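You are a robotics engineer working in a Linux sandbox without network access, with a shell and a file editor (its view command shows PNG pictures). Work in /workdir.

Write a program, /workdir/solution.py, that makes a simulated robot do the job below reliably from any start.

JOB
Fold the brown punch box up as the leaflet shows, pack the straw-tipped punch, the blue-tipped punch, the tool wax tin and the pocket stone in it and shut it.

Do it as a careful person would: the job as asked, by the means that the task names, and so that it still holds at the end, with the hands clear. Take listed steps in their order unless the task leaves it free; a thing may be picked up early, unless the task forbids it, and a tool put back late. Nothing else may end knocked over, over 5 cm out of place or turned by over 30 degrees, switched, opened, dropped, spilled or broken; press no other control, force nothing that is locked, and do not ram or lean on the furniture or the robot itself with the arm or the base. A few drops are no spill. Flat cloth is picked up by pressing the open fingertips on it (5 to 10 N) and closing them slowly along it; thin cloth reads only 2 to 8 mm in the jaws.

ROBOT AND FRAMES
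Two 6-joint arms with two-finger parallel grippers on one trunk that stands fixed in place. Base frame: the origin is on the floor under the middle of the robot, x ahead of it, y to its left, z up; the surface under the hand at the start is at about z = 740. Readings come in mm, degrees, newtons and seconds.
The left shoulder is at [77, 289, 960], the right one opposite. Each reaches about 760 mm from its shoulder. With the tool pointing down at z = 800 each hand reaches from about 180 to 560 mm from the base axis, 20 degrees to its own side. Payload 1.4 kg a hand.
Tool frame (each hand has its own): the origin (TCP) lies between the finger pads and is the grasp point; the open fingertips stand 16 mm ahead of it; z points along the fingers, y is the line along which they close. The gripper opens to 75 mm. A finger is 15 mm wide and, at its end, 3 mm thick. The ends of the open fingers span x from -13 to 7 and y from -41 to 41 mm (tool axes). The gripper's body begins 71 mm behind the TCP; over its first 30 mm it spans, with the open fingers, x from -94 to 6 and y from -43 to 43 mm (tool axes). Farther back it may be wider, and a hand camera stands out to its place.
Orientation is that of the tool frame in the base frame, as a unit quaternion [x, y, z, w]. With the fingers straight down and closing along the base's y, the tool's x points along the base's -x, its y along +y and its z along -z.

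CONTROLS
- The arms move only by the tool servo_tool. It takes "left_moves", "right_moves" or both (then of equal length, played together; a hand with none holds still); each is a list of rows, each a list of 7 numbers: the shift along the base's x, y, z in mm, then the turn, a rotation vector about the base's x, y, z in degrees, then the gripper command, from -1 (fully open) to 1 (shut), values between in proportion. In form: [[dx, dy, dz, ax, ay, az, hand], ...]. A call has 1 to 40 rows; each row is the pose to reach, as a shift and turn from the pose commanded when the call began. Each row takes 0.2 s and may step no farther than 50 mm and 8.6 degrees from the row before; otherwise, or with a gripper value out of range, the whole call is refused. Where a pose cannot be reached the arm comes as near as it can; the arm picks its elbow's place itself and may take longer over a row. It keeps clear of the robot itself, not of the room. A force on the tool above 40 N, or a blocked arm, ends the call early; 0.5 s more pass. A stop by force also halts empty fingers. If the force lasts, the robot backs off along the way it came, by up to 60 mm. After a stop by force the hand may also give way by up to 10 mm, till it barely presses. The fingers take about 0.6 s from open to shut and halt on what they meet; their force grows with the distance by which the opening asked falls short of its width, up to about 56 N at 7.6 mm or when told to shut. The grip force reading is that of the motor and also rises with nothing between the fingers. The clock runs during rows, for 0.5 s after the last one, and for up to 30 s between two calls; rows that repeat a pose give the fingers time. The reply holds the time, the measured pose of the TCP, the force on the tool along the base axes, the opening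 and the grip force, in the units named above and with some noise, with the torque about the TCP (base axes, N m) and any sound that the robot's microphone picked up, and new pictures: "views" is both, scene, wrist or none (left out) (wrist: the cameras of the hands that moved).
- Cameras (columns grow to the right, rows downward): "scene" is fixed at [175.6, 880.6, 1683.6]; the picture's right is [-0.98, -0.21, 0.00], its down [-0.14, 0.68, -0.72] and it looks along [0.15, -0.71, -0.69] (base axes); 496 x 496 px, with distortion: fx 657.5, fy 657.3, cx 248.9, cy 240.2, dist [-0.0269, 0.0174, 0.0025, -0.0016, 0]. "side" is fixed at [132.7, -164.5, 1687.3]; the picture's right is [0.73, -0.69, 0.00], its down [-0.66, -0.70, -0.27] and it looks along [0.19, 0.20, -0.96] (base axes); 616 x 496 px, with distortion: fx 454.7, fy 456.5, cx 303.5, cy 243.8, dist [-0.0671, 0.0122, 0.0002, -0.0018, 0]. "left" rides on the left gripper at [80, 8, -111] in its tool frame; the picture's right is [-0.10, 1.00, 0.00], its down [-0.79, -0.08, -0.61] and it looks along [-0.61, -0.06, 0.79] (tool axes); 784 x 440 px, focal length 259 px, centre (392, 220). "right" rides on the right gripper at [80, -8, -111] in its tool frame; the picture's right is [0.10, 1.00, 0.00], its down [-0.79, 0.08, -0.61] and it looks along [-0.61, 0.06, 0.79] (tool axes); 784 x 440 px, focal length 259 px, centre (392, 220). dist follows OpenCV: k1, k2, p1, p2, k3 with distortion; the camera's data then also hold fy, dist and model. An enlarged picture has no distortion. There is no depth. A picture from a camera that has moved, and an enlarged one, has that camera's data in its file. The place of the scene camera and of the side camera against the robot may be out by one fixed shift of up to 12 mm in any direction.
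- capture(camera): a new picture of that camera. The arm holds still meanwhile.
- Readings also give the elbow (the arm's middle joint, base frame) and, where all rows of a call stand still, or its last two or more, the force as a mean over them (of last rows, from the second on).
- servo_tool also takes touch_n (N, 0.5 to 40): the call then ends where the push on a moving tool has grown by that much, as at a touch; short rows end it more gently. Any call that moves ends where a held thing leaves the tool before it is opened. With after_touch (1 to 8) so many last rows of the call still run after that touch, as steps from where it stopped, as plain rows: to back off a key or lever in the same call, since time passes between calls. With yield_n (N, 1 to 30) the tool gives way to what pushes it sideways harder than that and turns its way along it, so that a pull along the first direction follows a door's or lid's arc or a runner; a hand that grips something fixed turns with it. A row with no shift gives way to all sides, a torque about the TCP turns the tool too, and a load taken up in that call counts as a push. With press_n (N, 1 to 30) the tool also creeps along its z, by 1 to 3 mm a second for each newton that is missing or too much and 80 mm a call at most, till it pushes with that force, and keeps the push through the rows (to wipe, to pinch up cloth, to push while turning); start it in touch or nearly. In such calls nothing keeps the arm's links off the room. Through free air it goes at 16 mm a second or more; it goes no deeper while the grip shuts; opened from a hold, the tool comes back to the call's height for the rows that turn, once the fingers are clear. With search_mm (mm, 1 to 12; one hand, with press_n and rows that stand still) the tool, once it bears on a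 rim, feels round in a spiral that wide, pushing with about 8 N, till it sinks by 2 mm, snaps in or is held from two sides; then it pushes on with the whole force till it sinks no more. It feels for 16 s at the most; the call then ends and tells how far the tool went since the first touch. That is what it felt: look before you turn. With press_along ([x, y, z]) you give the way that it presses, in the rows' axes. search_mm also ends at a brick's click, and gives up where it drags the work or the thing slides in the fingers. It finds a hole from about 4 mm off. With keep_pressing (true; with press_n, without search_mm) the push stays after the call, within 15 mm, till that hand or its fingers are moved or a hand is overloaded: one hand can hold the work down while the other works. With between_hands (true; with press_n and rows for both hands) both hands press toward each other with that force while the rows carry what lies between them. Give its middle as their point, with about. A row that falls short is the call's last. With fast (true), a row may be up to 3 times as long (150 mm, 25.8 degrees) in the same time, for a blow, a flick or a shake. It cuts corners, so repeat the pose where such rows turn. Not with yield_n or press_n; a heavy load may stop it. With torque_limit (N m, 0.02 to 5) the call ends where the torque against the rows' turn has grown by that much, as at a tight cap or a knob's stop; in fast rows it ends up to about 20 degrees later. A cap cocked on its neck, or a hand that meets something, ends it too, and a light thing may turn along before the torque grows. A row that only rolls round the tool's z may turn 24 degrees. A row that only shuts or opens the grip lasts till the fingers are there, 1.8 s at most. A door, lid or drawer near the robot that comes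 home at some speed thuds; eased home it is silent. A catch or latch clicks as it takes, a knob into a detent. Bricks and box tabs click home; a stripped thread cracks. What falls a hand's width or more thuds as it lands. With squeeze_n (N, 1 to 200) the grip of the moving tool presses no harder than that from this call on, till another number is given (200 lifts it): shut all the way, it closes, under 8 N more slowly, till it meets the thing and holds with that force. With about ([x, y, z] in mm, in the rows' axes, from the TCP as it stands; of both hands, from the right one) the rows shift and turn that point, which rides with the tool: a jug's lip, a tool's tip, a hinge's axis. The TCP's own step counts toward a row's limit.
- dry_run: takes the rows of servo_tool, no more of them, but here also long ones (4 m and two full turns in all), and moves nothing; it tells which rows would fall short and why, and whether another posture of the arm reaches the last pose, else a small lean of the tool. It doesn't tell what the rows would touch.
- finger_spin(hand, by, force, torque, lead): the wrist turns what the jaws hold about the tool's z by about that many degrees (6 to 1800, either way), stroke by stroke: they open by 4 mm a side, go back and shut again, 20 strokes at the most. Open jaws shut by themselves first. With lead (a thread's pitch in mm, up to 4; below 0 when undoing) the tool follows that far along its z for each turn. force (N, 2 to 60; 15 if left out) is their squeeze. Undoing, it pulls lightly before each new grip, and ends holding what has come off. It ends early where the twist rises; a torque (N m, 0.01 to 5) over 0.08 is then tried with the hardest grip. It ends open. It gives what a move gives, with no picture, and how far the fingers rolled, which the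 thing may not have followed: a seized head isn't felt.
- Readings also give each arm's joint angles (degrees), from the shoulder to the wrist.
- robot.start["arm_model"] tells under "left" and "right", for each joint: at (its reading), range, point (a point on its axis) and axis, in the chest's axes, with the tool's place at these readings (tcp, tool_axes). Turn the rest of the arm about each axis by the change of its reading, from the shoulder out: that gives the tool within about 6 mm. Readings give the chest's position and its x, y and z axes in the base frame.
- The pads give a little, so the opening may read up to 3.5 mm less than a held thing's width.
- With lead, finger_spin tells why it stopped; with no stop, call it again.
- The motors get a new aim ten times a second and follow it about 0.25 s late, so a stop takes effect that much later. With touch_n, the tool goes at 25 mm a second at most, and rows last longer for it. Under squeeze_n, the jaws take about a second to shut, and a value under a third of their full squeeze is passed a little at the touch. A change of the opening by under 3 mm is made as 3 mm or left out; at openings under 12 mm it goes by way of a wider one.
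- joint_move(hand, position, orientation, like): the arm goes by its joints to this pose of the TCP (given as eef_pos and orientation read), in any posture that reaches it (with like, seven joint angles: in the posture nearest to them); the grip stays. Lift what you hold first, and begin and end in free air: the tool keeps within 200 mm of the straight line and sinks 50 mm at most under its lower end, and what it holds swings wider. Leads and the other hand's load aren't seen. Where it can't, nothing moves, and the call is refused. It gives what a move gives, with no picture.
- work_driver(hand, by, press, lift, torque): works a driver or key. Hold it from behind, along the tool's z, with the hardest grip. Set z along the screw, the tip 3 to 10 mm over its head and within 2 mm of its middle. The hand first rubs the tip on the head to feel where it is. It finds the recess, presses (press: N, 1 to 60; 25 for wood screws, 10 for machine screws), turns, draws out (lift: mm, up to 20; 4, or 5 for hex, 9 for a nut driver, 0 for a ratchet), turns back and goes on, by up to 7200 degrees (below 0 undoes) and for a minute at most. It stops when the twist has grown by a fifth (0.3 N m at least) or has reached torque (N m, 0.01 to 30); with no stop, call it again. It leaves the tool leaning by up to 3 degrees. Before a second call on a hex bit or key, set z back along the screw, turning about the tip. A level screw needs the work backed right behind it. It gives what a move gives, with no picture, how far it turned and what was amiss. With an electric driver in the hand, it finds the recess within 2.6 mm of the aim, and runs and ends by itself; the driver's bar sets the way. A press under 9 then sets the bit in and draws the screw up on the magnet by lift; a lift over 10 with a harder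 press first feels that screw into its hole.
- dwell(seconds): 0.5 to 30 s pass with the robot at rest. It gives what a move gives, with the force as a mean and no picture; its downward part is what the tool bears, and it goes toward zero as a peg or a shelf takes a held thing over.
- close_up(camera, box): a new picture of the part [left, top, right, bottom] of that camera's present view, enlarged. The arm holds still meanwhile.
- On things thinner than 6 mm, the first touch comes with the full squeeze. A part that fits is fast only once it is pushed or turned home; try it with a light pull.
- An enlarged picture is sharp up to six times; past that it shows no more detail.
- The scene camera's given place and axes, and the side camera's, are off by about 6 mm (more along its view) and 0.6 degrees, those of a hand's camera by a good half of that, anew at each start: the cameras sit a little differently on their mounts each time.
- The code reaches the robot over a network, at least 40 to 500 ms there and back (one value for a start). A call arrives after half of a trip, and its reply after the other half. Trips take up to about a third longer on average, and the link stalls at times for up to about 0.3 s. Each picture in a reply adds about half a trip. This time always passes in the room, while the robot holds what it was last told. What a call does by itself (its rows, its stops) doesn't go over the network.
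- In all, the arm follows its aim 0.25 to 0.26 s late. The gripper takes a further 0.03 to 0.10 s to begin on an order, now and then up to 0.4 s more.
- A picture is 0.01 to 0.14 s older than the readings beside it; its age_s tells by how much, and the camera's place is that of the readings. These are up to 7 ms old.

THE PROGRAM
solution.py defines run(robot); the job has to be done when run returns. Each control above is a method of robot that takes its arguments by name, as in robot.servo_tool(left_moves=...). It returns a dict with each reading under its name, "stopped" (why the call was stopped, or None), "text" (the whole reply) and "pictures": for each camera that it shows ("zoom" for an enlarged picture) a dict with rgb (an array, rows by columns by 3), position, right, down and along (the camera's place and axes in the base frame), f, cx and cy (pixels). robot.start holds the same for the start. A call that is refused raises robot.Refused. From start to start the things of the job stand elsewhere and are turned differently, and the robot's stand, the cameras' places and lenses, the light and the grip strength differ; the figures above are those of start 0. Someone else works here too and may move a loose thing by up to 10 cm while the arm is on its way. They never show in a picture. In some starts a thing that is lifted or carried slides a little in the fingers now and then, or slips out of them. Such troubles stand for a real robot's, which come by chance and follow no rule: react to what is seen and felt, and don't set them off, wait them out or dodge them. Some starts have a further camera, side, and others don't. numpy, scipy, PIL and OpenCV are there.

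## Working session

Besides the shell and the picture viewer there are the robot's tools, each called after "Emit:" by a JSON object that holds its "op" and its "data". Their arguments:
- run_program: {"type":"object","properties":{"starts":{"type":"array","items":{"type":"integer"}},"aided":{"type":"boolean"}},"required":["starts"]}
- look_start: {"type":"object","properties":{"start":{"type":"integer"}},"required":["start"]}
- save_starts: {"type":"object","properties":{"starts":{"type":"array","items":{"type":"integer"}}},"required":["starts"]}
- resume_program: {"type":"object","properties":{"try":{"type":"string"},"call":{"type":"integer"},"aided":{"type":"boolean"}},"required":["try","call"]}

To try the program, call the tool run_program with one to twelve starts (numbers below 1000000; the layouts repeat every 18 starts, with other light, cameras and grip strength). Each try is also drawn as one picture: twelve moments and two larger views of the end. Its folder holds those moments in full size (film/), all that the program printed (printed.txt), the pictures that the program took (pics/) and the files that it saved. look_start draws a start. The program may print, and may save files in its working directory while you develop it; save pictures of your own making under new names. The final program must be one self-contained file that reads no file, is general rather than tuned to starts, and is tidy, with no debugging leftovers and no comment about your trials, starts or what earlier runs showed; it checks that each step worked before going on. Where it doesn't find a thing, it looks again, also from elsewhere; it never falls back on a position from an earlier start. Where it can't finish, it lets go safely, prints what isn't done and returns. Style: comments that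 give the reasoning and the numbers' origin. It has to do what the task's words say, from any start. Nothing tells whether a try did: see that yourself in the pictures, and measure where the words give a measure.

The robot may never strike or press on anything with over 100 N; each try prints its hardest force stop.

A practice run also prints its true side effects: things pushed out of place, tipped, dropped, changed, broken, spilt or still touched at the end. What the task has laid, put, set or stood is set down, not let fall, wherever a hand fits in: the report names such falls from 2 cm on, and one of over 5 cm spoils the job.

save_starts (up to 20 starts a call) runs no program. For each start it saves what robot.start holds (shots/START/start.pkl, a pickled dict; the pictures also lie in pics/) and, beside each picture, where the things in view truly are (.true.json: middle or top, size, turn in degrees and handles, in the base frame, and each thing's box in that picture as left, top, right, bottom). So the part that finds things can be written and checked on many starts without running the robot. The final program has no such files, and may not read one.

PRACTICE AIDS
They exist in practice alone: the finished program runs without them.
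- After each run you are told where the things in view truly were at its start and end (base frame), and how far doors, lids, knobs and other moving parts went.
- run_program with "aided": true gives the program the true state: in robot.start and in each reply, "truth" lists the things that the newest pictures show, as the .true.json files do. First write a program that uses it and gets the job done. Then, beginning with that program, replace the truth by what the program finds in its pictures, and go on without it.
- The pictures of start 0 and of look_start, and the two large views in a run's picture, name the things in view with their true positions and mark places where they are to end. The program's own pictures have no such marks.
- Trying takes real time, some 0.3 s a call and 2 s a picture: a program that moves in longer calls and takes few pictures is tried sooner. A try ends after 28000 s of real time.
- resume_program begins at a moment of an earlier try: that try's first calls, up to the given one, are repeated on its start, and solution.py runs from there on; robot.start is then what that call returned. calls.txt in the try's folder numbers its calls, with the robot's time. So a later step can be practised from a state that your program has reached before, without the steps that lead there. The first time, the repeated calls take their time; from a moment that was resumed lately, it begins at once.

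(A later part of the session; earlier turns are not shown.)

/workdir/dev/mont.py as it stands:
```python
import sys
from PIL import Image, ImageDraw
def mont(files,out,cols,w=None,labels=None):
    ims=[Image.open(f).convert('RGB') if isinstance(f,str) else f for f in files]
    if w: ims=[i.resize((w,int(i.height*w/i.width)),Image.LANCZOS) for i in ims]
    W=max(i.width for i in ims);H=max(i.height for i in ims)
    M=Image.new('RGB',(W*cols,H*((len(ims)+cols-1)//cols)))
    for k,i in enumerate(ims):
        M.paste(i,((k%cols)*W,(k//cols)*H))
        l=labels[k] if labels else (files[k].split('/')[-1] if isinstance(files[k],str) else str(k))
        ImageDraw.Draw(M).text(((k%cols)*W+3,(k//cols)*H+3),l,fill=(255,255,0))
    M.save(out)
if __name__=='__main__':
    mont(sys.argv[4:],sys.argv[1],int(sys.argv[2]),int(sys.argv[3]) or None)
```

```bash
cd /workdir; ls; ls dev; cat solution.py; cat dev/lib2.py
```

```text
dev
pics
runs
shots
solution.py
start0
__pycache__
blank.png
c1.py
flat.py
geom.py
k1.py
k2.py
k3.py
k4.py
kin.py
last.sh
lib0.py
lib1.py
lib2.py
m1.png
m2.png
mont.py
pr.sh
r1.py
r2.py
reach.py
st2.py
st3.py
state
summ.py
top.py
util.py
import sys; sys.path.insert(0,'/workdir/dev')
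from st3 import *
def run(robot):
    b=Bot(robot); B=b.box
    front2(b); b.mark('front')
import sys,os; sys.path.insert(0,'/workdir/dev')
import numpy as np, pickle
from kin import *
from util import proj
np.set_printoptions(suppress=True,linewidth=200,precision=1)
def Rx(a): return rv([np.radians(a),0,0])
def Ry(a): return rv([0,np.radians(a),0])
def Rz(a): return rv([0,0,np.radians(a)])
def turn(ax,a): return rv(np.asarray(ax,float)*np.radians(a))
DOWN=np.diag([-1.,1,-1]); TIP=np.array([.5,0,16.]); HS=('left','right'); OTHER={'left':'right','right':'left'}
X,Y,UP=np.eye(3); Z=np.zeros(3); TABLE=740.
KP=np.array([80,80,80,10,10,10.])
def att(yaw=0,lean=0,toward=Y):
    """hand leaning by lean degrees toward a level direction"""
    return turn(np.cross(UP,toward),lean)@Rz(yaw)@DOWN
def arc(out,a): return np.asarray(out)*np.cos(np.radians(a))+UP*np.sin(np.radians(a))
def az(d): return np.degrees(np.arctan2(d[1],d[0]))
def dirn(a): return np.array([np.cos(np.radians(a)),np.sin(np.radians(a)),0])
def wrap(a,p=360): return (a+p/2)%p-p/2
HINGE={'left side':('',(0,76.5),(0,1)),'right side':('',(0,-76.5),(0,-1)),
 'left front ear':('left side',(-60.5,99),(-1,0)),'right front ear':('right side',(-60.5,-99),(-1,0)),
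 'left back ear':('left side',(61,99),(1,0)),'right back ear':('right side',(61,-99),(1,0)),
 'front wall':('',(-64,0),(-1,0)),'wall top':('front wall',(-109.1,0),(-1,0)),'inner wall':('wall top',(-115.8,0),(-1,0)),
 'back wall':('',(64.3,0),(1,0)),'lid':('back wall',(109.4,0),(1,0)),'lid flap':('lid',(227.9,0),(1,0)),
 'left lid wing':('lid',(170,71.8),(0,1)),'right lid wing':('lid',(170,-71.8),(0,-1))}
class Box:
    def __init__(s): s.c=np.array([0,0,TABLE+1.5]); s.yaw=0; s.a={k:0. for k in HINGE}; s.tilt=0
    def frame(s,n,**over):
        if n=='': return Rz(s.yaw),s.c
        par,p,d=HINGE[n]; R,t=s.frame(par,**over); p=np.r_[p,0.]; r=turn(np.cross(np.r_[d,0.],UP),over.get(n.replace(' ','_'),s.a[n]))
        return R@r,t+R@(p-r@p)
    def at(s,n,u,v,w=0,**over):
        R,t=s.frame(n,**over); return R@[u,v,w]+t
    def hinge(s,n):
        par,p,d=HINGE[n]; R,t=s.frame(par); return R@np.r_[p,0]+t,R@np.r_[d,0]
    def __str__(s): return f"box {s.c[:2]} yaw {s.yaw:.0f} tilt {s.tilt} "+' '.join(f"{''.join(w[0] for w in k.split())}={v:.0f}" for k,v in s.a.items() if abs(v)>.6)
class Bot:
    def __init__(s,robot):
        s.r=robot; s.last=robot.start; import glob; num=lambda f:np.array(os.path.basename(f)[:-4].split('_'),float); f=min(glob.glob('/workdir/dev/state/*.pkl'),key=lambda f:np.abs(num(f)-num(s.key())).sum())
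        if s.last['time_s']>0: s.__dict__.update(pickle.load(open(f,'rb'))); s.read(s.last); return
        am=robot.start['arm_model']; s.n=0; s.cams={k:dict(v) for k,v in robot.start['pictures'].items()}
        for v in s.cams.values(): v['shape']=v.pop('rgb').shape
        s.K={h:Kin(am[h],np.array([0,0,960.])) for h in HS}
        s.dq={'left':np.array([-0.83,1.83,-1.77,2.5,0.14,2.05]),'right':np.array([0.66,-1.27,2.24,-3.37,0.88,-1.52])}
        s.off={'left':np.array([0,3,3.5]),'right':np.zeros(3)}
        s.qc={h:s.q(h) for h in HS}; s.qd=dict(s.qc); s.F={h:Z for h in HS}; s.grip={h:75. for h in HS}
        s.box=Box(); s.items={}; s.read(s.last)
    def key(s): return '/workdir/dev/state/%.1f_%.1f_%.1f.pkl'%(s.last['time_s'],s.last['left_eef_pos'][0],s.last['right_eef_pos'][0])
    def mark(s,tag):
        s.call('dwell',seconds=.5); pickle.dump({k:v for k,v in s.__dict__.items() if k not in('r','last')},open(s.key(),'wb')); print('MARK',tag,'call',s.n)
    def read(s,r):
        for t in r.get('truth',[]):
            n=t['name'].replace('brown punch box','').strip()
            if n=='': s.box.c=np.r_[t['centre'][:2],TABLE+1.5]; s.box.yaw=wrap(t['yaw']+90); s.box.tilt=t['tilt']
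            elif n in HINGE: s.box.a[n]=t['now']
            elif 'centre' in t: s.items[n]=t
    def q(s,h): return s.K[h].ik(np.array(s.last[h+'_eef_pos']),Rot.from_quat(s.last[h+'_orientation']).as_matrix(),np.array(s.last[h+'_joint angles'])[J6],False)[0]
    def tip(s,h,q=None):
        p,R=s.K[h].fk((s.q(h) if q is None else q)+s.dq[h]); return p+R@TIP+s.off[h],R
    def aim(s,h): return s.tip(h,s.qd[h])
    def call(s,name,**k):
        r=getattr(s.r,name)(**k); s.n+=1
        if 'left_eef_pos' in r: s.last=r
        ex=[l for l in r['text'].split('\n') if l and not l.startswith(('left_','right_','chest','time','stop')) and 'joints allow' not in l and 'picture' not in l and '.png' not in l]
        if ex: print('  !!',s.n,name,ex)
        s.read(r); return r
    def force(s,h): return np.array(s.last[h+'_wrist_force'],float)
    def path(s,step=30,rstep=7,hold=1,opts={},**hands):
        """waypoint: (tip,R,opening,force exerted); None keeps"""
        hands={h:v for h,v in hands.items()}
        n=max(len(v) for v in hands.values())
        rows={h:[] for h in hands}; cur={h:(*s.aim(h),s.grip[h],s.F[h]) for h in hands}; q={h:s.qd[h] for h in hands}
        for i in range(n):
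            tg={}
            for h,v in hands.items():
                w=list(v[min(i,len(v)-1)])+[None]*4
                tg[h]=tuple(cur[h][j] if w[j] is None else (np.array(w[j],float) if j in(0,3) else w[j]) for j in range(4))
            m=max(max(np.linalg.norm(tg[h][0]-cur[h][0])/step,np.degrees(np.linalg.norm(lg(tg[h][1]@cur[h][1].T)))/rstep,np.linalg.norm(tg[h][3]-cur[h][3])/2.5,abs(tg[h][2]-cur[h][2])/25) for h in hands)
            m=max(1,int(np.ceil(m-1e-3)))
            for h in hands:
                v=lg(tg[h][1]@cur[h][1].T)
                for k in range(1,m+1):
                    R=rv(v*k/m)@cur[h][1]; pt=cur[h][0]+(tg[h][0]-cur[h][0])*k/m-s.off[h]
                    for it in range(30):
                        p=pt-R@TIP; qq,e=s.K[h].ik(p,R,q[h]+s.dq[h],False); qq=qq-s.dq[h]
                        if e<1 and qq[3]<84.5: break
                        rad=np.r_[(pt-s.K[h].pt[0])[:2],0]; R=turn(np.cross(rad,UP)/np.linalg.norm(rad),3 if e>=1 else max(.3,(qq[3]-84.3)*.4))@R
                    q[h]=qq
                    F=cur[h][3]+(tg[h][3]-cur[h][3])*k/m; J=s.K[h].fk(qq,True)[2]
                    qq=qq+np.degrees(J.T@np.r_[F,np.cross(R@TIP,F)]/1000/KP)
                    lo,hi=s.K[h].rng.T
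                    if e>1 or (qq<lo+1).any() or (qq>hi-1).any(): raise RuntimeError(f'unreachable {h} wp {i} {p} {qq} {e}')
                    rows[h].append((qq,cur[h][2]+(tg[h][2]-cur[h][2])*k/m))
            cur=tg
        for h in hands: s.qd[h]=q[h]; s.F[h]=cur[h][3]
        for h in hands: rows[h]+=[rows[h][-1]]*hold
        N=len(next(iter(rows.values())))
        for a in range(0,N,40):
            k={}
            for h in hands:
                p0,R0=s.K[h].fk(s.qc[h]); ch=rows[h][a:a+40]; k[h+'_moves']=[]
                for qq,g in ch:
                    p,R=s.K[h].fk(qq); k[h+'_moves'].append([*map(float,p-p0),*map(float,np.degrees(lg(R@R0.T))),float(1-2*g/75)])
                s.qc[h]=ch[-1][0]; s.grip[h]=ch[-1][1]
            r=s.call('servo_tool',**k,**opts)
            ex=[l for l in r['text'].split('\n') if not l.startswith(('left_','right_','chest','time')) and 'joints allow' not in l and not l.startswith('stop')]
            if r['stopped'] or 'out of reach' in r['text']:
                for h in HS: s.qc[h]=s.qd[h]=s.q(h); s.F[h]=Z
                s.show('stop'); print(s.q('left'),s.q('right'),r['left_torque'],r['right_torque']); s.look()
                raise RuntimeError('STOP '+str(r['stopped']))
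        return r
    def go(s,h,*w,**k): return s.path(**{h:list(w)},**k)
    def settle(s,h,n=2):
        want=s.aim(h)[0]
        for i in range(n):
            e=want-s.tip(h)[0]
            if np.linalg.norm(e)<1.5: break
            s.go(h,(s.aim(h)[0]+e*.8,))
        return s.aim(h)[0]-want
    def over(s,h,p,R,g=None,z=130):
        a=s.aim(h)[0]; z=TABLE+z
        s.go(h,(None,None,None,Z),(np.r_[a[:2],max(a[2],z)],),(np.r_[p[:2],max(p[2],z)],R,g),(p,))
    def show(s,tag='',hs=HS):
        print(s.n,tag,' | '.join(f"{h[0]} {s.tip(h)[0]-TABLE*UP} lag {s.aim(h)[0]-s.tip(h)[0]} F {s.force(h)} o {s.last[h+'_opening']}" for h in hs))
    def look(s,tag='',P=None,half=130,cam='scene'):
        p=s.cams[cam]; P=s.box.c+20*UP if P is None else np.array(P,float); c=proj(p,P); h=half*p['f']/np.linalg.norm(P-p['position'])
        H,W=p['shape'][:2]; hx=h*W/H; c=np.clip(c,[hx,h],[W-hx,H-h])
        s.call('close_up',camera=cam,box=[int(c[0]-hx),int(c[1]-h),int(c[0]+hx),int(c[1]+h)]); print('  T',s.n,tag,s.box)
    def cap(s,h,tag=''):
        s.call('capture',camera=h); print('  T',s.n,tag,s.box)
```

```bash
cd /workdir; cat dev/st2.py; cat dev/st3.py; cat dev/pr.sh dev/last.sh
```

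```text
from lib2 import *
def P3(x,y,z=0): return np.array([x,y,TABLE+z])
def flat(p,z): return np.r_[p[:2],TABLE+z]
def carry(b,h,name,to,yaw_to=None):
    t=b.items[name]; c=np.array(t['centre'],float); yaw=wrap(t['yaw'],180) if 'tin' not in name else 0; w=t['size'][1]
    b.over(h,flat(c,45),att(yaw),w+24); e=b.settle(h)
    b.go(h,(flat(c,3)+e,),step=12); b.go(h,(None,None,0),hold=5,opts=dict(squeeze_n=20))
    b.go(h,(flat(c,35)+e,),(flat(to,35),att(yaw if yaw_to is None else yaw_to)),step=20); e=b.settle(h)
    b.go(h,(flat(to,2)+e,),step=8); b.go(h,(None,None,w+20),hold=3,opts=dict(squeeze_n=200)); b.go(h,(flat(to,80),))
def drag(b,c,yaw):
    B=b.box; pts={'left':(0,90),'right':(0,-90)}
    R={h:att(0,25,Y*np.sign(pts[h][1])) for h in HS}
    for h in HS: b.over(h,B.at('',*pts[h],15),R[h],0)
    b.path(**{h:[(B.at('',*pts[h],1),),(None,None,None,-6*UP)] for h in HS},step=8)
    for it in range(3):
        d=np.r_[c-B.c[:2],0]; dy=wrap(yaw-B.yaw)
        if np.linalg.norm(d)<4 and abs(dy)<1.5: break
        a={h:b.aim(h)[0] for h in HS}
        b.path(**{h:[(B.c+d*k+Rz(dy*k)@(a[h]-B.c),) for k in(.33,.66,1)] for h in HS},step=10); b.cap('right','drag')
    b.path(**{h:[(b.tip(h)[0],None,None,-4*UP),(None,None,None,Z),(b.tip(h)[0]+30*UP,)] for h in HS},step=10); b.cap('right','dragged')
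def pin(b,h,p,toward,lean=35,F=18,yaw=None):
    yaw=wrap(az(toward)-90,180) if yaw is None else yaw
    b.over(h,flat(p,55),att(yaw,lean,toward),0,z=100); b.go(h,(flat(p,12),),(flat(p,2),),(None,None,None,-F*UP),step=12)
def unpin(b,h):
    p=b.tip(h)[0]; b.go(h,(p,None,None,-6*UP),(None,None,None,Z),(p+70*UP,),step=15)
def pry(b,h,name,L,T,top=26,N=12):
    """friction lift of the free edge"""
    g=OTHER[h]; H,out=b.box.hinge(name); H=flat(H,0); yaw=wrap(az(out)-90,180); F0=b.F[g]
    b.over(h,H+out*(L+12)+20*UP,att(yaw),0,z=70)
    b.path(**{h:[(H+out*(L+10)+UP,),(H+out*(L+10),None,None,-2*UP),(H+out*(L+3),),(None,None,None,-2*UP-N*out)],g:[(),(),(),(None,None,None,F0+out*N*.6)]},step=8)
    p0=b.tip(h)[0]
    def W(a,T): return (H+out*3+L*arc(out,a),None,None,-N*arc(out,a)+T*arc(out,a+90))
    b.go(h,W(0,0),W(4,T*.5),W(10,T*.9),step=max(2,L/25)); F=T; last=0; log=[]
    for i in range(12):
        p=b.tip(h)[0]; a=np.degrees(np.arcsin(np.clip((p[2]-p0[2]-1)/L,-1,1))); log.append(round(float(a),1))
        if a>top or (p0-p)@out>L*(1-np.cos(np.radians(a)))+15: break
        if i: F+=np.clip((3-(a-last))*T*.04,-.5,.6)
        last=a; b.go(h,W(a+4,F),step=max(1.5,L/30))
    b.call('dwell',seconds=2); b.cap(h,f'pry {log} F={F:.1f}')
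    p=b.tip(h)[0]
    b.path(**{h:[(flat(H+out*(L+20),p[2]-TABLE+3),None,None,Z)],g:[(None,None,None,F0)]},step=12); b.cap(h,'pried')
def swing(b,h,H,out,a0,a1,r,F,lean,da=15,Fmax=13,step=6):
    yaw=wrap(az(out)-90,180); T=F
    for a in list(np.arange(a0,a1,da))+[a1,a1]:
        b.go(h,(H+r*arc(out,a)+4*arc(out,a-90),att(yaw,lean(a),out),None,F*arc(out,a+90)),step=step)
        p=b.tip(h)[0]-H; act=(np.degrees(np.arctan2(p[2],p@out))+60)%360-60+np.degrees(4/r)
        F=float(np.clip(F+.2*r*np.radians(a-act),T*.6,Fmax))
    return F,act
def scoop(b,h,name,L,T):
    H,out=b.box.hinge(name); yaw=wrap(az(out)-90,180); G=flat(H,0)
    b.go(h,(G+out*(L+22)+25*UP,att(yaw,52,out),0),step=15)
    b.go(h,(G+out*(L+12),None,None,-2*UP),(G+out*(L-6),None,None,-2*UP-3*out),(None,None,None,-2*UP-8*out),step=8); b.show('under',[h])
    b.go(h,*[(G+(L-7)*arc(out,a),None,None,-R*arc(out,a)+t*T*arc(out,a+90)) for a,R,t in((12,7.5,.7),(25,4.5,1),(38,2,1))],step=max(4,L/11)); b.cap(h,'scooped')
def side(b,name,top=152):
    B=b.box; H,out=B.hinge(name); h='left' if out[1]>0 else 'right'; g=OTHER[h]
    pin(b,g,B.c-out*12,-out)
    for k in range(4):
        if B.a[name]<4: pry(b,h,name,44.5,5.5)
        if B.a[name]>=4:
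            scoop(b,h,name,44.5,5)
            if B.a[name]>20: break
            b.over(h,flat(H+out*70,25),None,z=40); B.a[name]=0
    H,out=B.hinge(name); lean=lambda a:np.interp(a,[40,90,150],[52,35,15])
    print(swing(b,h,H,out,55,top,35,4.5,lean)); b.call('dwell',seconds=5); b.cap(h,'over')
    yaw=wrap(az(out)-90,180)
    b.go(h,*[(H+38*arc(out,a)+4*arc(out,a-90),att(yaw,lean(a),out),None,Z) for a in np.arange(top-5,55,-12)],step=10); b.cap(h,'rest')
    b.go(h,(flat(H+out*50,90),)); unpin(b,g)
def ear(b,name,top=152):
    B=b.box; H,d=B.hinge(name); inw=-B.hinge(HINGE[name][0])[1]; h='left' if inw[1]<0 else 'right'; g=OTHER[h]
    d=np.r_[d[:2],0]; d/=np.linalg.norm(d); sg=np.sign(np.cross(d,inw)[2]); H=flat(H,24)
    phi0=wrap(az(d)+sg*90)-sg*90
    pin(b,g,B.c+inw*42-d*20,inw,38,12)
    J1=az(H-[60,300 if h=='left' else -300,0])
    def W(a,z=0,r=33):
        ph=phi0+sg*a; return (H+dirn(ph)*r+z*UP,att(np.clip(ph,J1-108,J1+108)))
    a=B.a[name]; p,R=W(a,45)
    b.over(h,p,att(0),40,z=90); b.go(h,(None,att(np.clip(phi0+sg*a,J1-108,J1+108)/2)),(None,R)); b.go(h,W(a),step=12); b.go(h,(None,None,0),hold=4,opts=dict(squeeze_n=25)); b.cap(h,'pinched')
    b.go(h,*[W(x) for x in np.linspace(a,top,16)],step=8); b.call('dwell',seconds=3); b.cap(h,'over'); b.show('',[h])
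    b.go(h,*[W(x) for x in np.linspace(top,92,6)],step=8); b.go(h,(None,None,24),hold=3,opts=dict(squeeze_n=200)); b.go(h,W(92,60),step=15); b.cap(h,'rest')
    b.go(h,(flat(H-inw*40,130),att(0))); unpin(b,g)
from st2 import *
def J1(h,p): return az(p-[60,300 if h=='left' else -300,0])
def turnbox(b,h,name,c,yaw):
    B=b.box; H,out=B.hinge(name); y0=wrap(az(out)-90,180); R=att(y0,90-B.a[name],out); v=np.sign(HINGE[name][1][1])
    p=B.at(name,0,v*100)
    b.over(h,p+45*UP,R,36,z=100); e=b.settle(h); b.go(h,(p+e,),step=12); b.go(h,(None,None,0),hold=4,opts=dict(squeeze_n=25)); b.cap(h,'pinched')
    for it in range(2):
        p,R=b.aim(h); d=np.r_[c-B.c[:2],0]; dy=wrap(yaw-B.yaw); m=B.at('',52,0); d=d+(Rz(dy)-np.eye(3))@(m-B.c)
        b.go(h,*[(m+d*k+Rz(dy*k)@(p-m),Rz(dy*k)@R) for k in np.linspace(0,1,9 if it==0 else 2)[1:]],step=15,hold=2); b.cap(h,'turned')
    b.go(h,(None,None,25),hold=3,opts=dict(squeeze_n=200)); b.go(h,(b.aim(h)[0]+80*UP,)); b.cap(h,'free')
def ear(b,name,top=145,F=1.8):
    B=b.box; side=HINGE[name][0]; su,sv=HINGE[name][2][0],np.sign(HINGE[name][1][1]); u0=HINGE[name][1][0]
    H,d=B.hinge(name); inw=-B.hinge(side)[1]; h='left' if d[1]>0 else 'right'; key=name.replace(' ','_')
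    sg=np.sign(np.cross(d,inw)[2]); j=J1(h,H); mid=az(d)+sg*90; phi0=j+wrap(mid-j,180)-sg*90
    def W(a,w=-5,z=0,f=0):
        R,t=B.frame(name,**{key:a})
        return (B.at(name,u0+su*36,sv*101,w,**{key:a})+z*UP,att(np.clip(phi0+sg*a,j-100,j+100)),0,f*R[:,2])
    a=B.a[name]; p,R=W(a,-16,45)[:2]
    b.over(h,p,R,0,z=80); b.go(h,W(a,-16),step=15)
    b.go(h,*[W(x,f=F) for x in np.linspace(a,top,12)],step=8); b.call('dwell',seconds=2); b.cap(h,'over'); b.show('',[h])
    b.go(h,*[W(x,-8) for x in np.linspace(top,70,6)],W(70,-8,55),step=10); b.cap(h,'rest')
def front1(b):
    B=b.box; h='right'; name='front wall'
    pin(b,'left',B.at('',0,0),Y,30,16)
    for k in range(4):
        if B.a[name]<4: pry(b,h,name,93,2.8,top=24,N=7)
        if B.a[name]>=2.5:
            scoop(b,h,name,93,2.6)
            if B.a[name]>15: break
            b.over(h,B.at('',-190,0,25),None,z=40); B.a[name]=0
def front2(b):
    B=b.box; h='right'; H,out=B.hinge('front wall'); yaw=wrap(az(out)-90,180)
    def W(fw,sg,lean,F,g=0,s=30,w=-4):
        o=dict(front_wall=fw,wall_top=sg/2,inner_wall=sg/2); R,t=B.frame('inner wall',**o)
        return (B.at('inner wall',-115.8-s,0,w,**o)+out*g/2,att(yaw,lean,out),g,F*R[:,2])
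    b.go(h,W(45,14,50,2.6),W(60,14,45,2.6),W(75,14,40,2.6),W(90,14,35,3),step=8); b.cap(h,'up')
    b.go(h,W(90,30,30,5),W(90,50,25,6),W(90,70,18,6),W(90,90,10,6,w=-2),step=6,hold=3); b.cap(h,'level'); b.show('',[h]); b.look()
    b.go(h,W(90,95,5,6,44,w=-2),step=6,hold=3); b.cap(h,'open'); b.show('',[h])
    for sg,g in ((110,42),(125,38),(140,30)):
        p,R,g,F=W(90,sg,0,6,g,w=-2); b.go(h,(p,R,g,-7*UP),step=4,hold=3); b.cap(h,f'down {sg}'); b.show('',[h])
    b.go(h,(B.at('',-60.6,0,14),None,0,-3*UP),step=3,hold=5,opts=dict(squeeze_n=40)); print([l for l in b.last['text'].split(chr(10)) if 'sound' in l or 'click' in l]); b.cap(h,'shut'); b.show('',[h]); b.look()
    b.go(h,(None,None,30,Z),hold=4,opts=dict(squeeze_n=200)); b.cap(h,'released'); b.go(h,(b.aim(h)[0]+70*UP,)); b.cap(h,'free'); b.look()

def pry(b,h,name,L,T,top=26,N=12,curl=0,da=4):
    g=OTHER[h]; H,out=b.box.hinge(name); H=flat(H,0); yaw=wrap(az(out)-90,180); F0=b.F[g]
    b.over(h,H+out*(L+12)+20*UP,att(yaw),0,z=70)
    b.path(**{h:[(H+out*(L+10)+UP,),(H+out*(L+10),None,None,-2*UP),(H+out*(L+3),),(None,None,None,-2*UP-N*out)],g:[(),(),(),(None,None,None,F0+out*N*.6)]},step=8)
    p0=b.tip(h)[0]; R=lambda a:L*(1-curl*(a/45)**2)
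    def W(a,T): return (H+out*3+R(a)*arc(out,a),None,None,-N*np.interp(a,[15,35],[1,.45 if curl else 1])*arc(out,a)+T*arc(out,a+90))
    b.go(h,W(0,0),W(4,T*.5),W(10,T*.9),step=max(2,L/25)); F=T; last=0; log=[]
    for i in range(14):
        p=b.tip(h)[0]; z=p[2]-p0[2]-1; x=L-(p0-p)@out; a=np.degrees(np.arctan2(z,x)); log.append((round(float(a)),round(float(np.hypot(x,z)))))
        if a>top or np.hypot(x,z)<R(a)-15: break
        if i: F+=np.clip((da-1-(a-last))*T*.04,-.5,.6)
        last=a; b.go(h,W(a+da,F),step=max(1.5,L/30))
    b.call('dwell',seconds=2); b.cap(h,f'pry {log} F={F:.1f}')
    p=b.tip(h)[0]
    b.path(**{h:[(flat(H+out*(L+20),p[2]-TABLE+3),None,None,Z)],g:[(None,None,None,F0)]},step=12); b.cap(h,'pried')
def front1(b):
    B=b.box; h='right'; name='front wall'
    pin(b,'left',B.at('',0,0),Y,30,16)
    pry(b,h,name,93,2.8,top=42,N=7,curl=.08,da=6)
    scoop(b,h,name,90,2.6)

def scoop(b,h,name,L,T):
    H,out=b.box.hinge(name); yaw=wrap(az(out)-90,180); G=flat(H,0)
    b.go(h,(G+out*(L+22)+25*UP,att(yaw,52,out),0),step=15); b.show('',[h]); print(b.q(h))
    b.go(h,(G+out*(L+12),None,None,-2*UP),step=8); b.show('',[h])
    b.go(h,(G+out*(L-6),None,None,-2*UP-3*out),step=8); b.show('',[h]); b.cap(h)
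    b.go(h,(None,None,None,-2*UP-5*out),step=8); b.show('under',[h])
    b.go(h,*[(G+(L-7)*arc(out,a),None,None,-R*arc(out,a)+t*T*arc(out,a+90)) for a,R,t in((12,4.5,.7),(25,3,1),(38,1.5,1))],step=max(4,L/11)); b.cap(h,'scooped')
def front1(b):
    B=b.box; h='right'; name='front wall'
    pin(b,'left',B.at('',0,0),Y,30,16)
    pry(b,h,name,93,2.8,top=42,N=7,curl=.04,da=6); b.mark('pried')
    scoop(b,h,name,90,2.6)
def scoop(b,h,name,L,T,z=4,depth=10):
    H,out=b.box.hinge(name); yaw=wrap(az(out)-90,180); G=flat(H,0)
    b.go(h,(G+out*(L+22)+25*UP,att(yaw,52,out),0),step=15)
    b.go(h,(G+out*(L+12)+z*UP,),(G+out*(L-depth)+z*UP,None,None,-1.5*out),step=6); b.show('under',[h])
    b.go(h,*[(G+(L-depth)*arc(out,a),None,None,-R*arc(out,a)+t*T*arc(out,a+90)) for a,R,t in((12,2.5,.7),(25,2,1),(38,1,1))],step=max(4,L/11)); b.cap(h,'scooped')
def swing(b,h,H,out,a0,a1,r,F,lean,da=15,Fmax=16,step=6):
    yaw=wrap(az(out)-90,180); T=F
    for a in list(np.arange(a0,a1,da))+[a1]*6:
        w=np.interp(a,[100,150],[4,1.5])
        b.go(h,(H+r*arc(out,a)+w*arc(out,a-90),att(yaw,lean(a),out),None,F*arc(out,a+90)),step=step)
        p=b.tip(h)[0]-H; act=(np.degrees(np.arctan2(p[2],p@out))+60)%360-60+np.degrees(w/r)
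        if act>a1-1.5: break
        F=float(np.clip(F+.3*r*np.radians(a-act),T*.6,Fmax))
    return F,act,np.hypot(p[2],p@out)
def side(b,name,top=159):
    B=b.box; H,out=B.hinge(name); h='left' if out[1]>0 else 'right'; g=OTHER[h]
    pin(b,g,B.c-out*12,-out)
    for k in range(4):
        if B.a[name]<4: pry(b,h,name,44.5,5.5)
        if B.a[name]>=4:
            scoop(b,h,name,44.5,5,z=2.5,depth=8)
            if B.a[name]>20: break
            b.over(h,flat(H+out*70,25),None,z=40); B.a[name]=0
    H,out=B.hinge(name); lean=lambda a:np.interp(a,[40,90,150],[52,35,15])
    print(swing(b,h,H,out,55,top,35,4.5,lean)); b.call('dwell',seconds=3); b.cap(h,'over')
    yaw=wrap(az(out)-90,180)
    b.go(h,*[(H+38*arc(out,a)+4*arc(out,a-90),att(yaw,lean(a),out),None,Z) for a in np.arange(top-5,55,-12)],step=10); b.cap(h,'rest')
    b.go(h,(flat(H+out*50,90),)); unpin(b,g)
def nudge(b,h,name):
    B=b.box; H,out=B.hinge(name); j=J1(h,H); yaw=j+wrap(az(out)+90-j,180)
    yaw=np.clip(-90 if h=='right' else 90,j-100,j+100); p=H+B.frame('')[0][:,0]*-25
    b.over(h,flat(p+out*32,30),att(yaw),0,z=80); b.go(h,(flat(p+out*6,30),),(None,None,None,-4*out),step=6,hold=3); b.cap(h,'nudge')
    b.go(h,(flat(p+out*25,30),None,None,Z),(flat(p+out*25,80),),step=15); b.cap(h,'nudged')
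def ears(b):
    B=b.box
    b.go('right',(flat(B.at('',-120,0),130),att(0)))
    pin(b,'right',B.at('',-85,0),-Y,25,12)
    ear(b,'right back ear'); ear(b,'left back ear')
    unpin(b,'right'); pin(b,'left',B.at('',100,0),Y,25,12)
    ear(b,'right front ear'); ear(b,'left front ear'); nudge(b,'right','left side'); nudge(b,'right','right side'); b.look(); b.go('right',(flat(B.at('',-170,0),110),att(0))); unpin(b,'left')
def ear(b,name,top=145,F=1.8):
    B=b.box; side=HINGE[name][0]; out=B.hinge(side)[1]; h='left' if out[1]>0 else 'right'
    su,sv=HINGE[name][2][0],np.sign(HINGE[name][1][1]); H=B.at('',HINGE[name][1][0],sv*76.5); d=B.frame('')[0][:,0]*su; near=d[0]<0
    def W(a,w=4,z=0,f=0):
        e=d*np.cos(np.radians(a))-out*np.sin(np.radians(a)); n=-d*np.sin(np.radians(a))-out*np.cos(np.radians(a))
        zz=np.interp(a,[50,110],[12,27]); lean=np.interp(a,[50,110],[25,8]); tilt=np.interp(a,[60,110],[14,0]) if near else 0
        ww=w+(np.interp(a,[40,70,110,145],[0,8,12,6]) if near else np.interp(a,[20,90,145],[0,3,4]))
        return (flat(H+e*34-n*ww,zz+z),Ry(tilt)@att(wrap(az(out)-90,180),lean,out),0,f*n)
    a=min(B.a[name],0)-10; p,R=W(a,16,50)[:2]
    b.over(h,p,R,0,z=90); b.go(h,W(a,16),step=15)
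    b.go(h,*[W(x,f=F) for x in np.linspace(a,top,14)],step=8); b.call('dwell',seconds=2); b.cap(h,'over'); b.show('',[h])
    b.go(h,*[W(x,8) for x in np.linspace(top,70,6)],W(70,8,60),step=10); b.cap(h,'rest')
def nudge(b,name):
    B=b.box; H,out=B.hinge(name); h='left' if out[1]>0 else 'right'
    b.over(h,flat(H+out*32,28),att(wrap(az(out)-90,180),30,out),0,z=80); b.go(h,(flat(H+out*6,28),),(None,None,None,-4.5*out),step=6,hold=3); b.cap(h,'nudge')
    b.go(h,(flat(H+out*25,28),None,None,Z),(flat(H+out*25,80),),step=15); b.cap(h,'nudged')
def ears(b):
    B=b.box
    for s in ('left','right'):
        H,out=B.hinge(s+' side'); g='right' if out[1]>0 else 'left'
        pin(b,g,B.c-out*12,-out,F=12)
        ear(b,s+' front ear'); ear(b,s+' back ear'); nudge(b,s+' side'); unpin(b,g)
def ear(b,name,top=143,F=1.6):
    B=b.box; side=HINGE[name][0]; out=B.hinge(side)[1]
    su,sv=HINGE[name][2][0],np.sign(HINGE[name][1][1]); H=B.at('',HINGE[name][1][0],sv*76.5); d=B.frame('')[0][:,0]*su; far=out[0]>0
    h='left' if d[1]>0 else 'right'; sg=np.sign(np.cross(d,-out)[2]); j=J1(h,H); phi0=j+wrap(az(d)+sg*90-j,180)-sg*90
    lv=(out*.53+d*.85) if far else (out+d)*.707
    def W(a,w=4,z=0,f=0):
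        e=d*np.cos(np.radians(a))-out*np.sin(np.radians(a)); n=-d*np.sin(np.radians(a))-out*np.cos(np.radians(a))
        return (flat(H+e*37-n*w,np.interp(a,[30,70],[14,27])+z),att(np.clip(phi0+sg*a,j-98,j+98),np.interp(a,[60,110],[22,3]),lv),0,f*n)
    a=min(B.a[name],0)-10; p,R=W(a,16,50)[:2]
    b.over(h,p,R,0,z=90); b.go(h,W(a,16),step=15)
    b.go(h,*[W(x,f=F) for x in np.linspace(a,top,16)],step=8); b.call('dwell',seconds=2); b.cap(h,'over'); b.show('',[h])
    b.go(h,*[W(x,8) for x in np.linspace(top,70,6)],W(70,8,60),step=10); b.cap(h,'rest')
def nudge(b,h,name):
    B=b.box; H,out=B.hinge(name); j=J1(h,H); d=B.frame('')[0][:,0]*(1 if h=='left' else -1)
    R=att(np.clip(az(d),j-98,j+98),15,(out*.53+d*.85) if out[0]>0 else (out+d)*.707); p=H+d*20
    b.over(h,flat(p+out*32,30),R,0,z=80); b.go(h,(flat(p+out*6,30),),(None,None,None,-3*out),step=6,hold=3); b.cap(h,'nudge')
    b.go(h,(flat(p+out*25,30),None,None,Z),(flat(p+out*25,80),),step=15); b.cap(h,'nudged')
def ears(b):
    B=b.box
    b.go('right',(flat(B.at('',-120,0),130),att(0)))
    pin(b,'right',B.at('',-80,0),-Y,25,14)
    ear(b,'right back ear'); ear(b,'left back ear')
    unpin(b,'right'); pin(b,'left',B.at('',80,0),Y,25,14)
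    ear(b,'right front ear'); ear(b,'left front ear');  b.go('right',(flat(B.at('',-120,0),110),att(0))); unpin(b,'left')
    pin(b,'left',B.at('',0,0),Y,30,16)
    nudge(b,'right','left side'); nudge(b,'right','right side'); b.go('right',(flat(B.at('',-170,0),110),att(0)))
def sounds(b): return [l for l in b.last['text'].split('\n') if 'sound' in l or 'click' in l or 'heard' in l]
def front2(b):
    B=b.box; h='right'; H,out=B.hinge('front wall'); yaw=wrap(az(out)-90,180)
    def W(fw,t1,t2,lean,F,g,s=29,w=-3,Fi=0):
        o=dict(front_wall=fw,wall_top=t1,inner_wall=t2); R,t=B.frame('inner wall',**o)
        return (B.at('inner wall',-115.8-s,0,w,**o)+arc(out,-lean)*(g/2+1.5*(g>0)),att(yaw,lean,out),g,F*R[:,2]-Fi*out)
    b.go(h,W(45,6,6,48,2.6,0),W(55,6,6,42,2.6,21),W(65,6,6,38,2.6,42),W(90,6,6,35,3,42),step=6); b.cap(h,'up')
    b.go(h,W(90,25,12,32,4,42),W(90,50,12,28,4,42,Fi=1),W(90,78,12,22,4,42,w=-2,Fi=2),step=6,hold=3); b.cap(h,'level'); b.show('',[h]); b.look()
    def D(z,lean,g,Fd): return (B.at('',-65.5,0,z-1.5)-arc(out,-lean)*g/2,att(yaw,lean,out),g,-Fd*UP-3*out)
    for a in ((32,12,39,7),(28,4,36,9),(24,0,36,9)):
        b.go(h,D(*a),step=4,hold=3); b.cap(h,f'down {a}'); b.show('',[h])
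    unpin(b,'left'); b.go(h,(b.tip(h)[0],None,None,-1*UP)); b.cap(h,'unpinned')
    b.call('servo_tool',right_moves=[[0,0,0,0,0,0,1]]*6,squeeze_n=200); b.grip[h]=0; b.cap(h,'shut'); b.show('',[h]); print(sorted(k for k in b.last if 'left' not in k and 'right' not in k))
    b.call('dwell',seconds=1); b.cap(h,'shut')
    b.go(h,(None,None,None,-12*UP),hold=4); b.cap(h,'pressed'); b.show('',[h]); b.go(h,(None,None,None,Z))
    b.go(h,(None,None,30,Z),hold=4); b.cap(h,'released'); b.go(h,(b.aim(h)[0]+50*UP,)); b.cap(h,'free')
    b.go(h,(B.at('',-59,0,60),None,0),(B.at('',-59,0,48),),(None,None,None,-8*UP),hold=3,step=8); b.cap(h,'top8'); b.go(h,(None,None,None,-18*UP),hold=3); b.cap(h,'top18'); b.show('',[h])
    b.go(h,(None,None,None,Z),(B.at('',-59,0,100),)); b.cap(h,'free')
def unpin(b,h):
    p,R=b.tip(h); b.go(h,(p,None,None,-6*UP),(None,None,None,Z),(p-R[:,2]*85,),step=15)
def unpin(b,h):
    p,R=b.tip(h); R2=turn(np.cross(UP,-R[:,2]*[1,1,0])/np.hypot(*R[:2,2]),7)@R
    b.go(h,(p,R2,None,-6*UP),(p+3*UP,None,None,Z),(p-R[:,2]*85,),step=15)
#!/bin/bash
d=$(ls -d /workdir/runs/* | sort | tail -1); sed -e 's/ box \[/ [/; s/ tilt 0//' $d/printed.txt | cut -c1-${2:-200} | head -${1:-60}
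#!/bin/bash
# usage: last.sh cols width pattern...  -> montage of the newest run's pictures
d=$(ls -d /workdir/runs/* | sort | tail -1); c=$1; w=$2; shift 2; f=""
for p in "$@"; do f="$f $(ls $d/pics/$p.png)"; done
python3 /workdir/dev/mont.py /workdir/dev/m1.png $c $w $f
```

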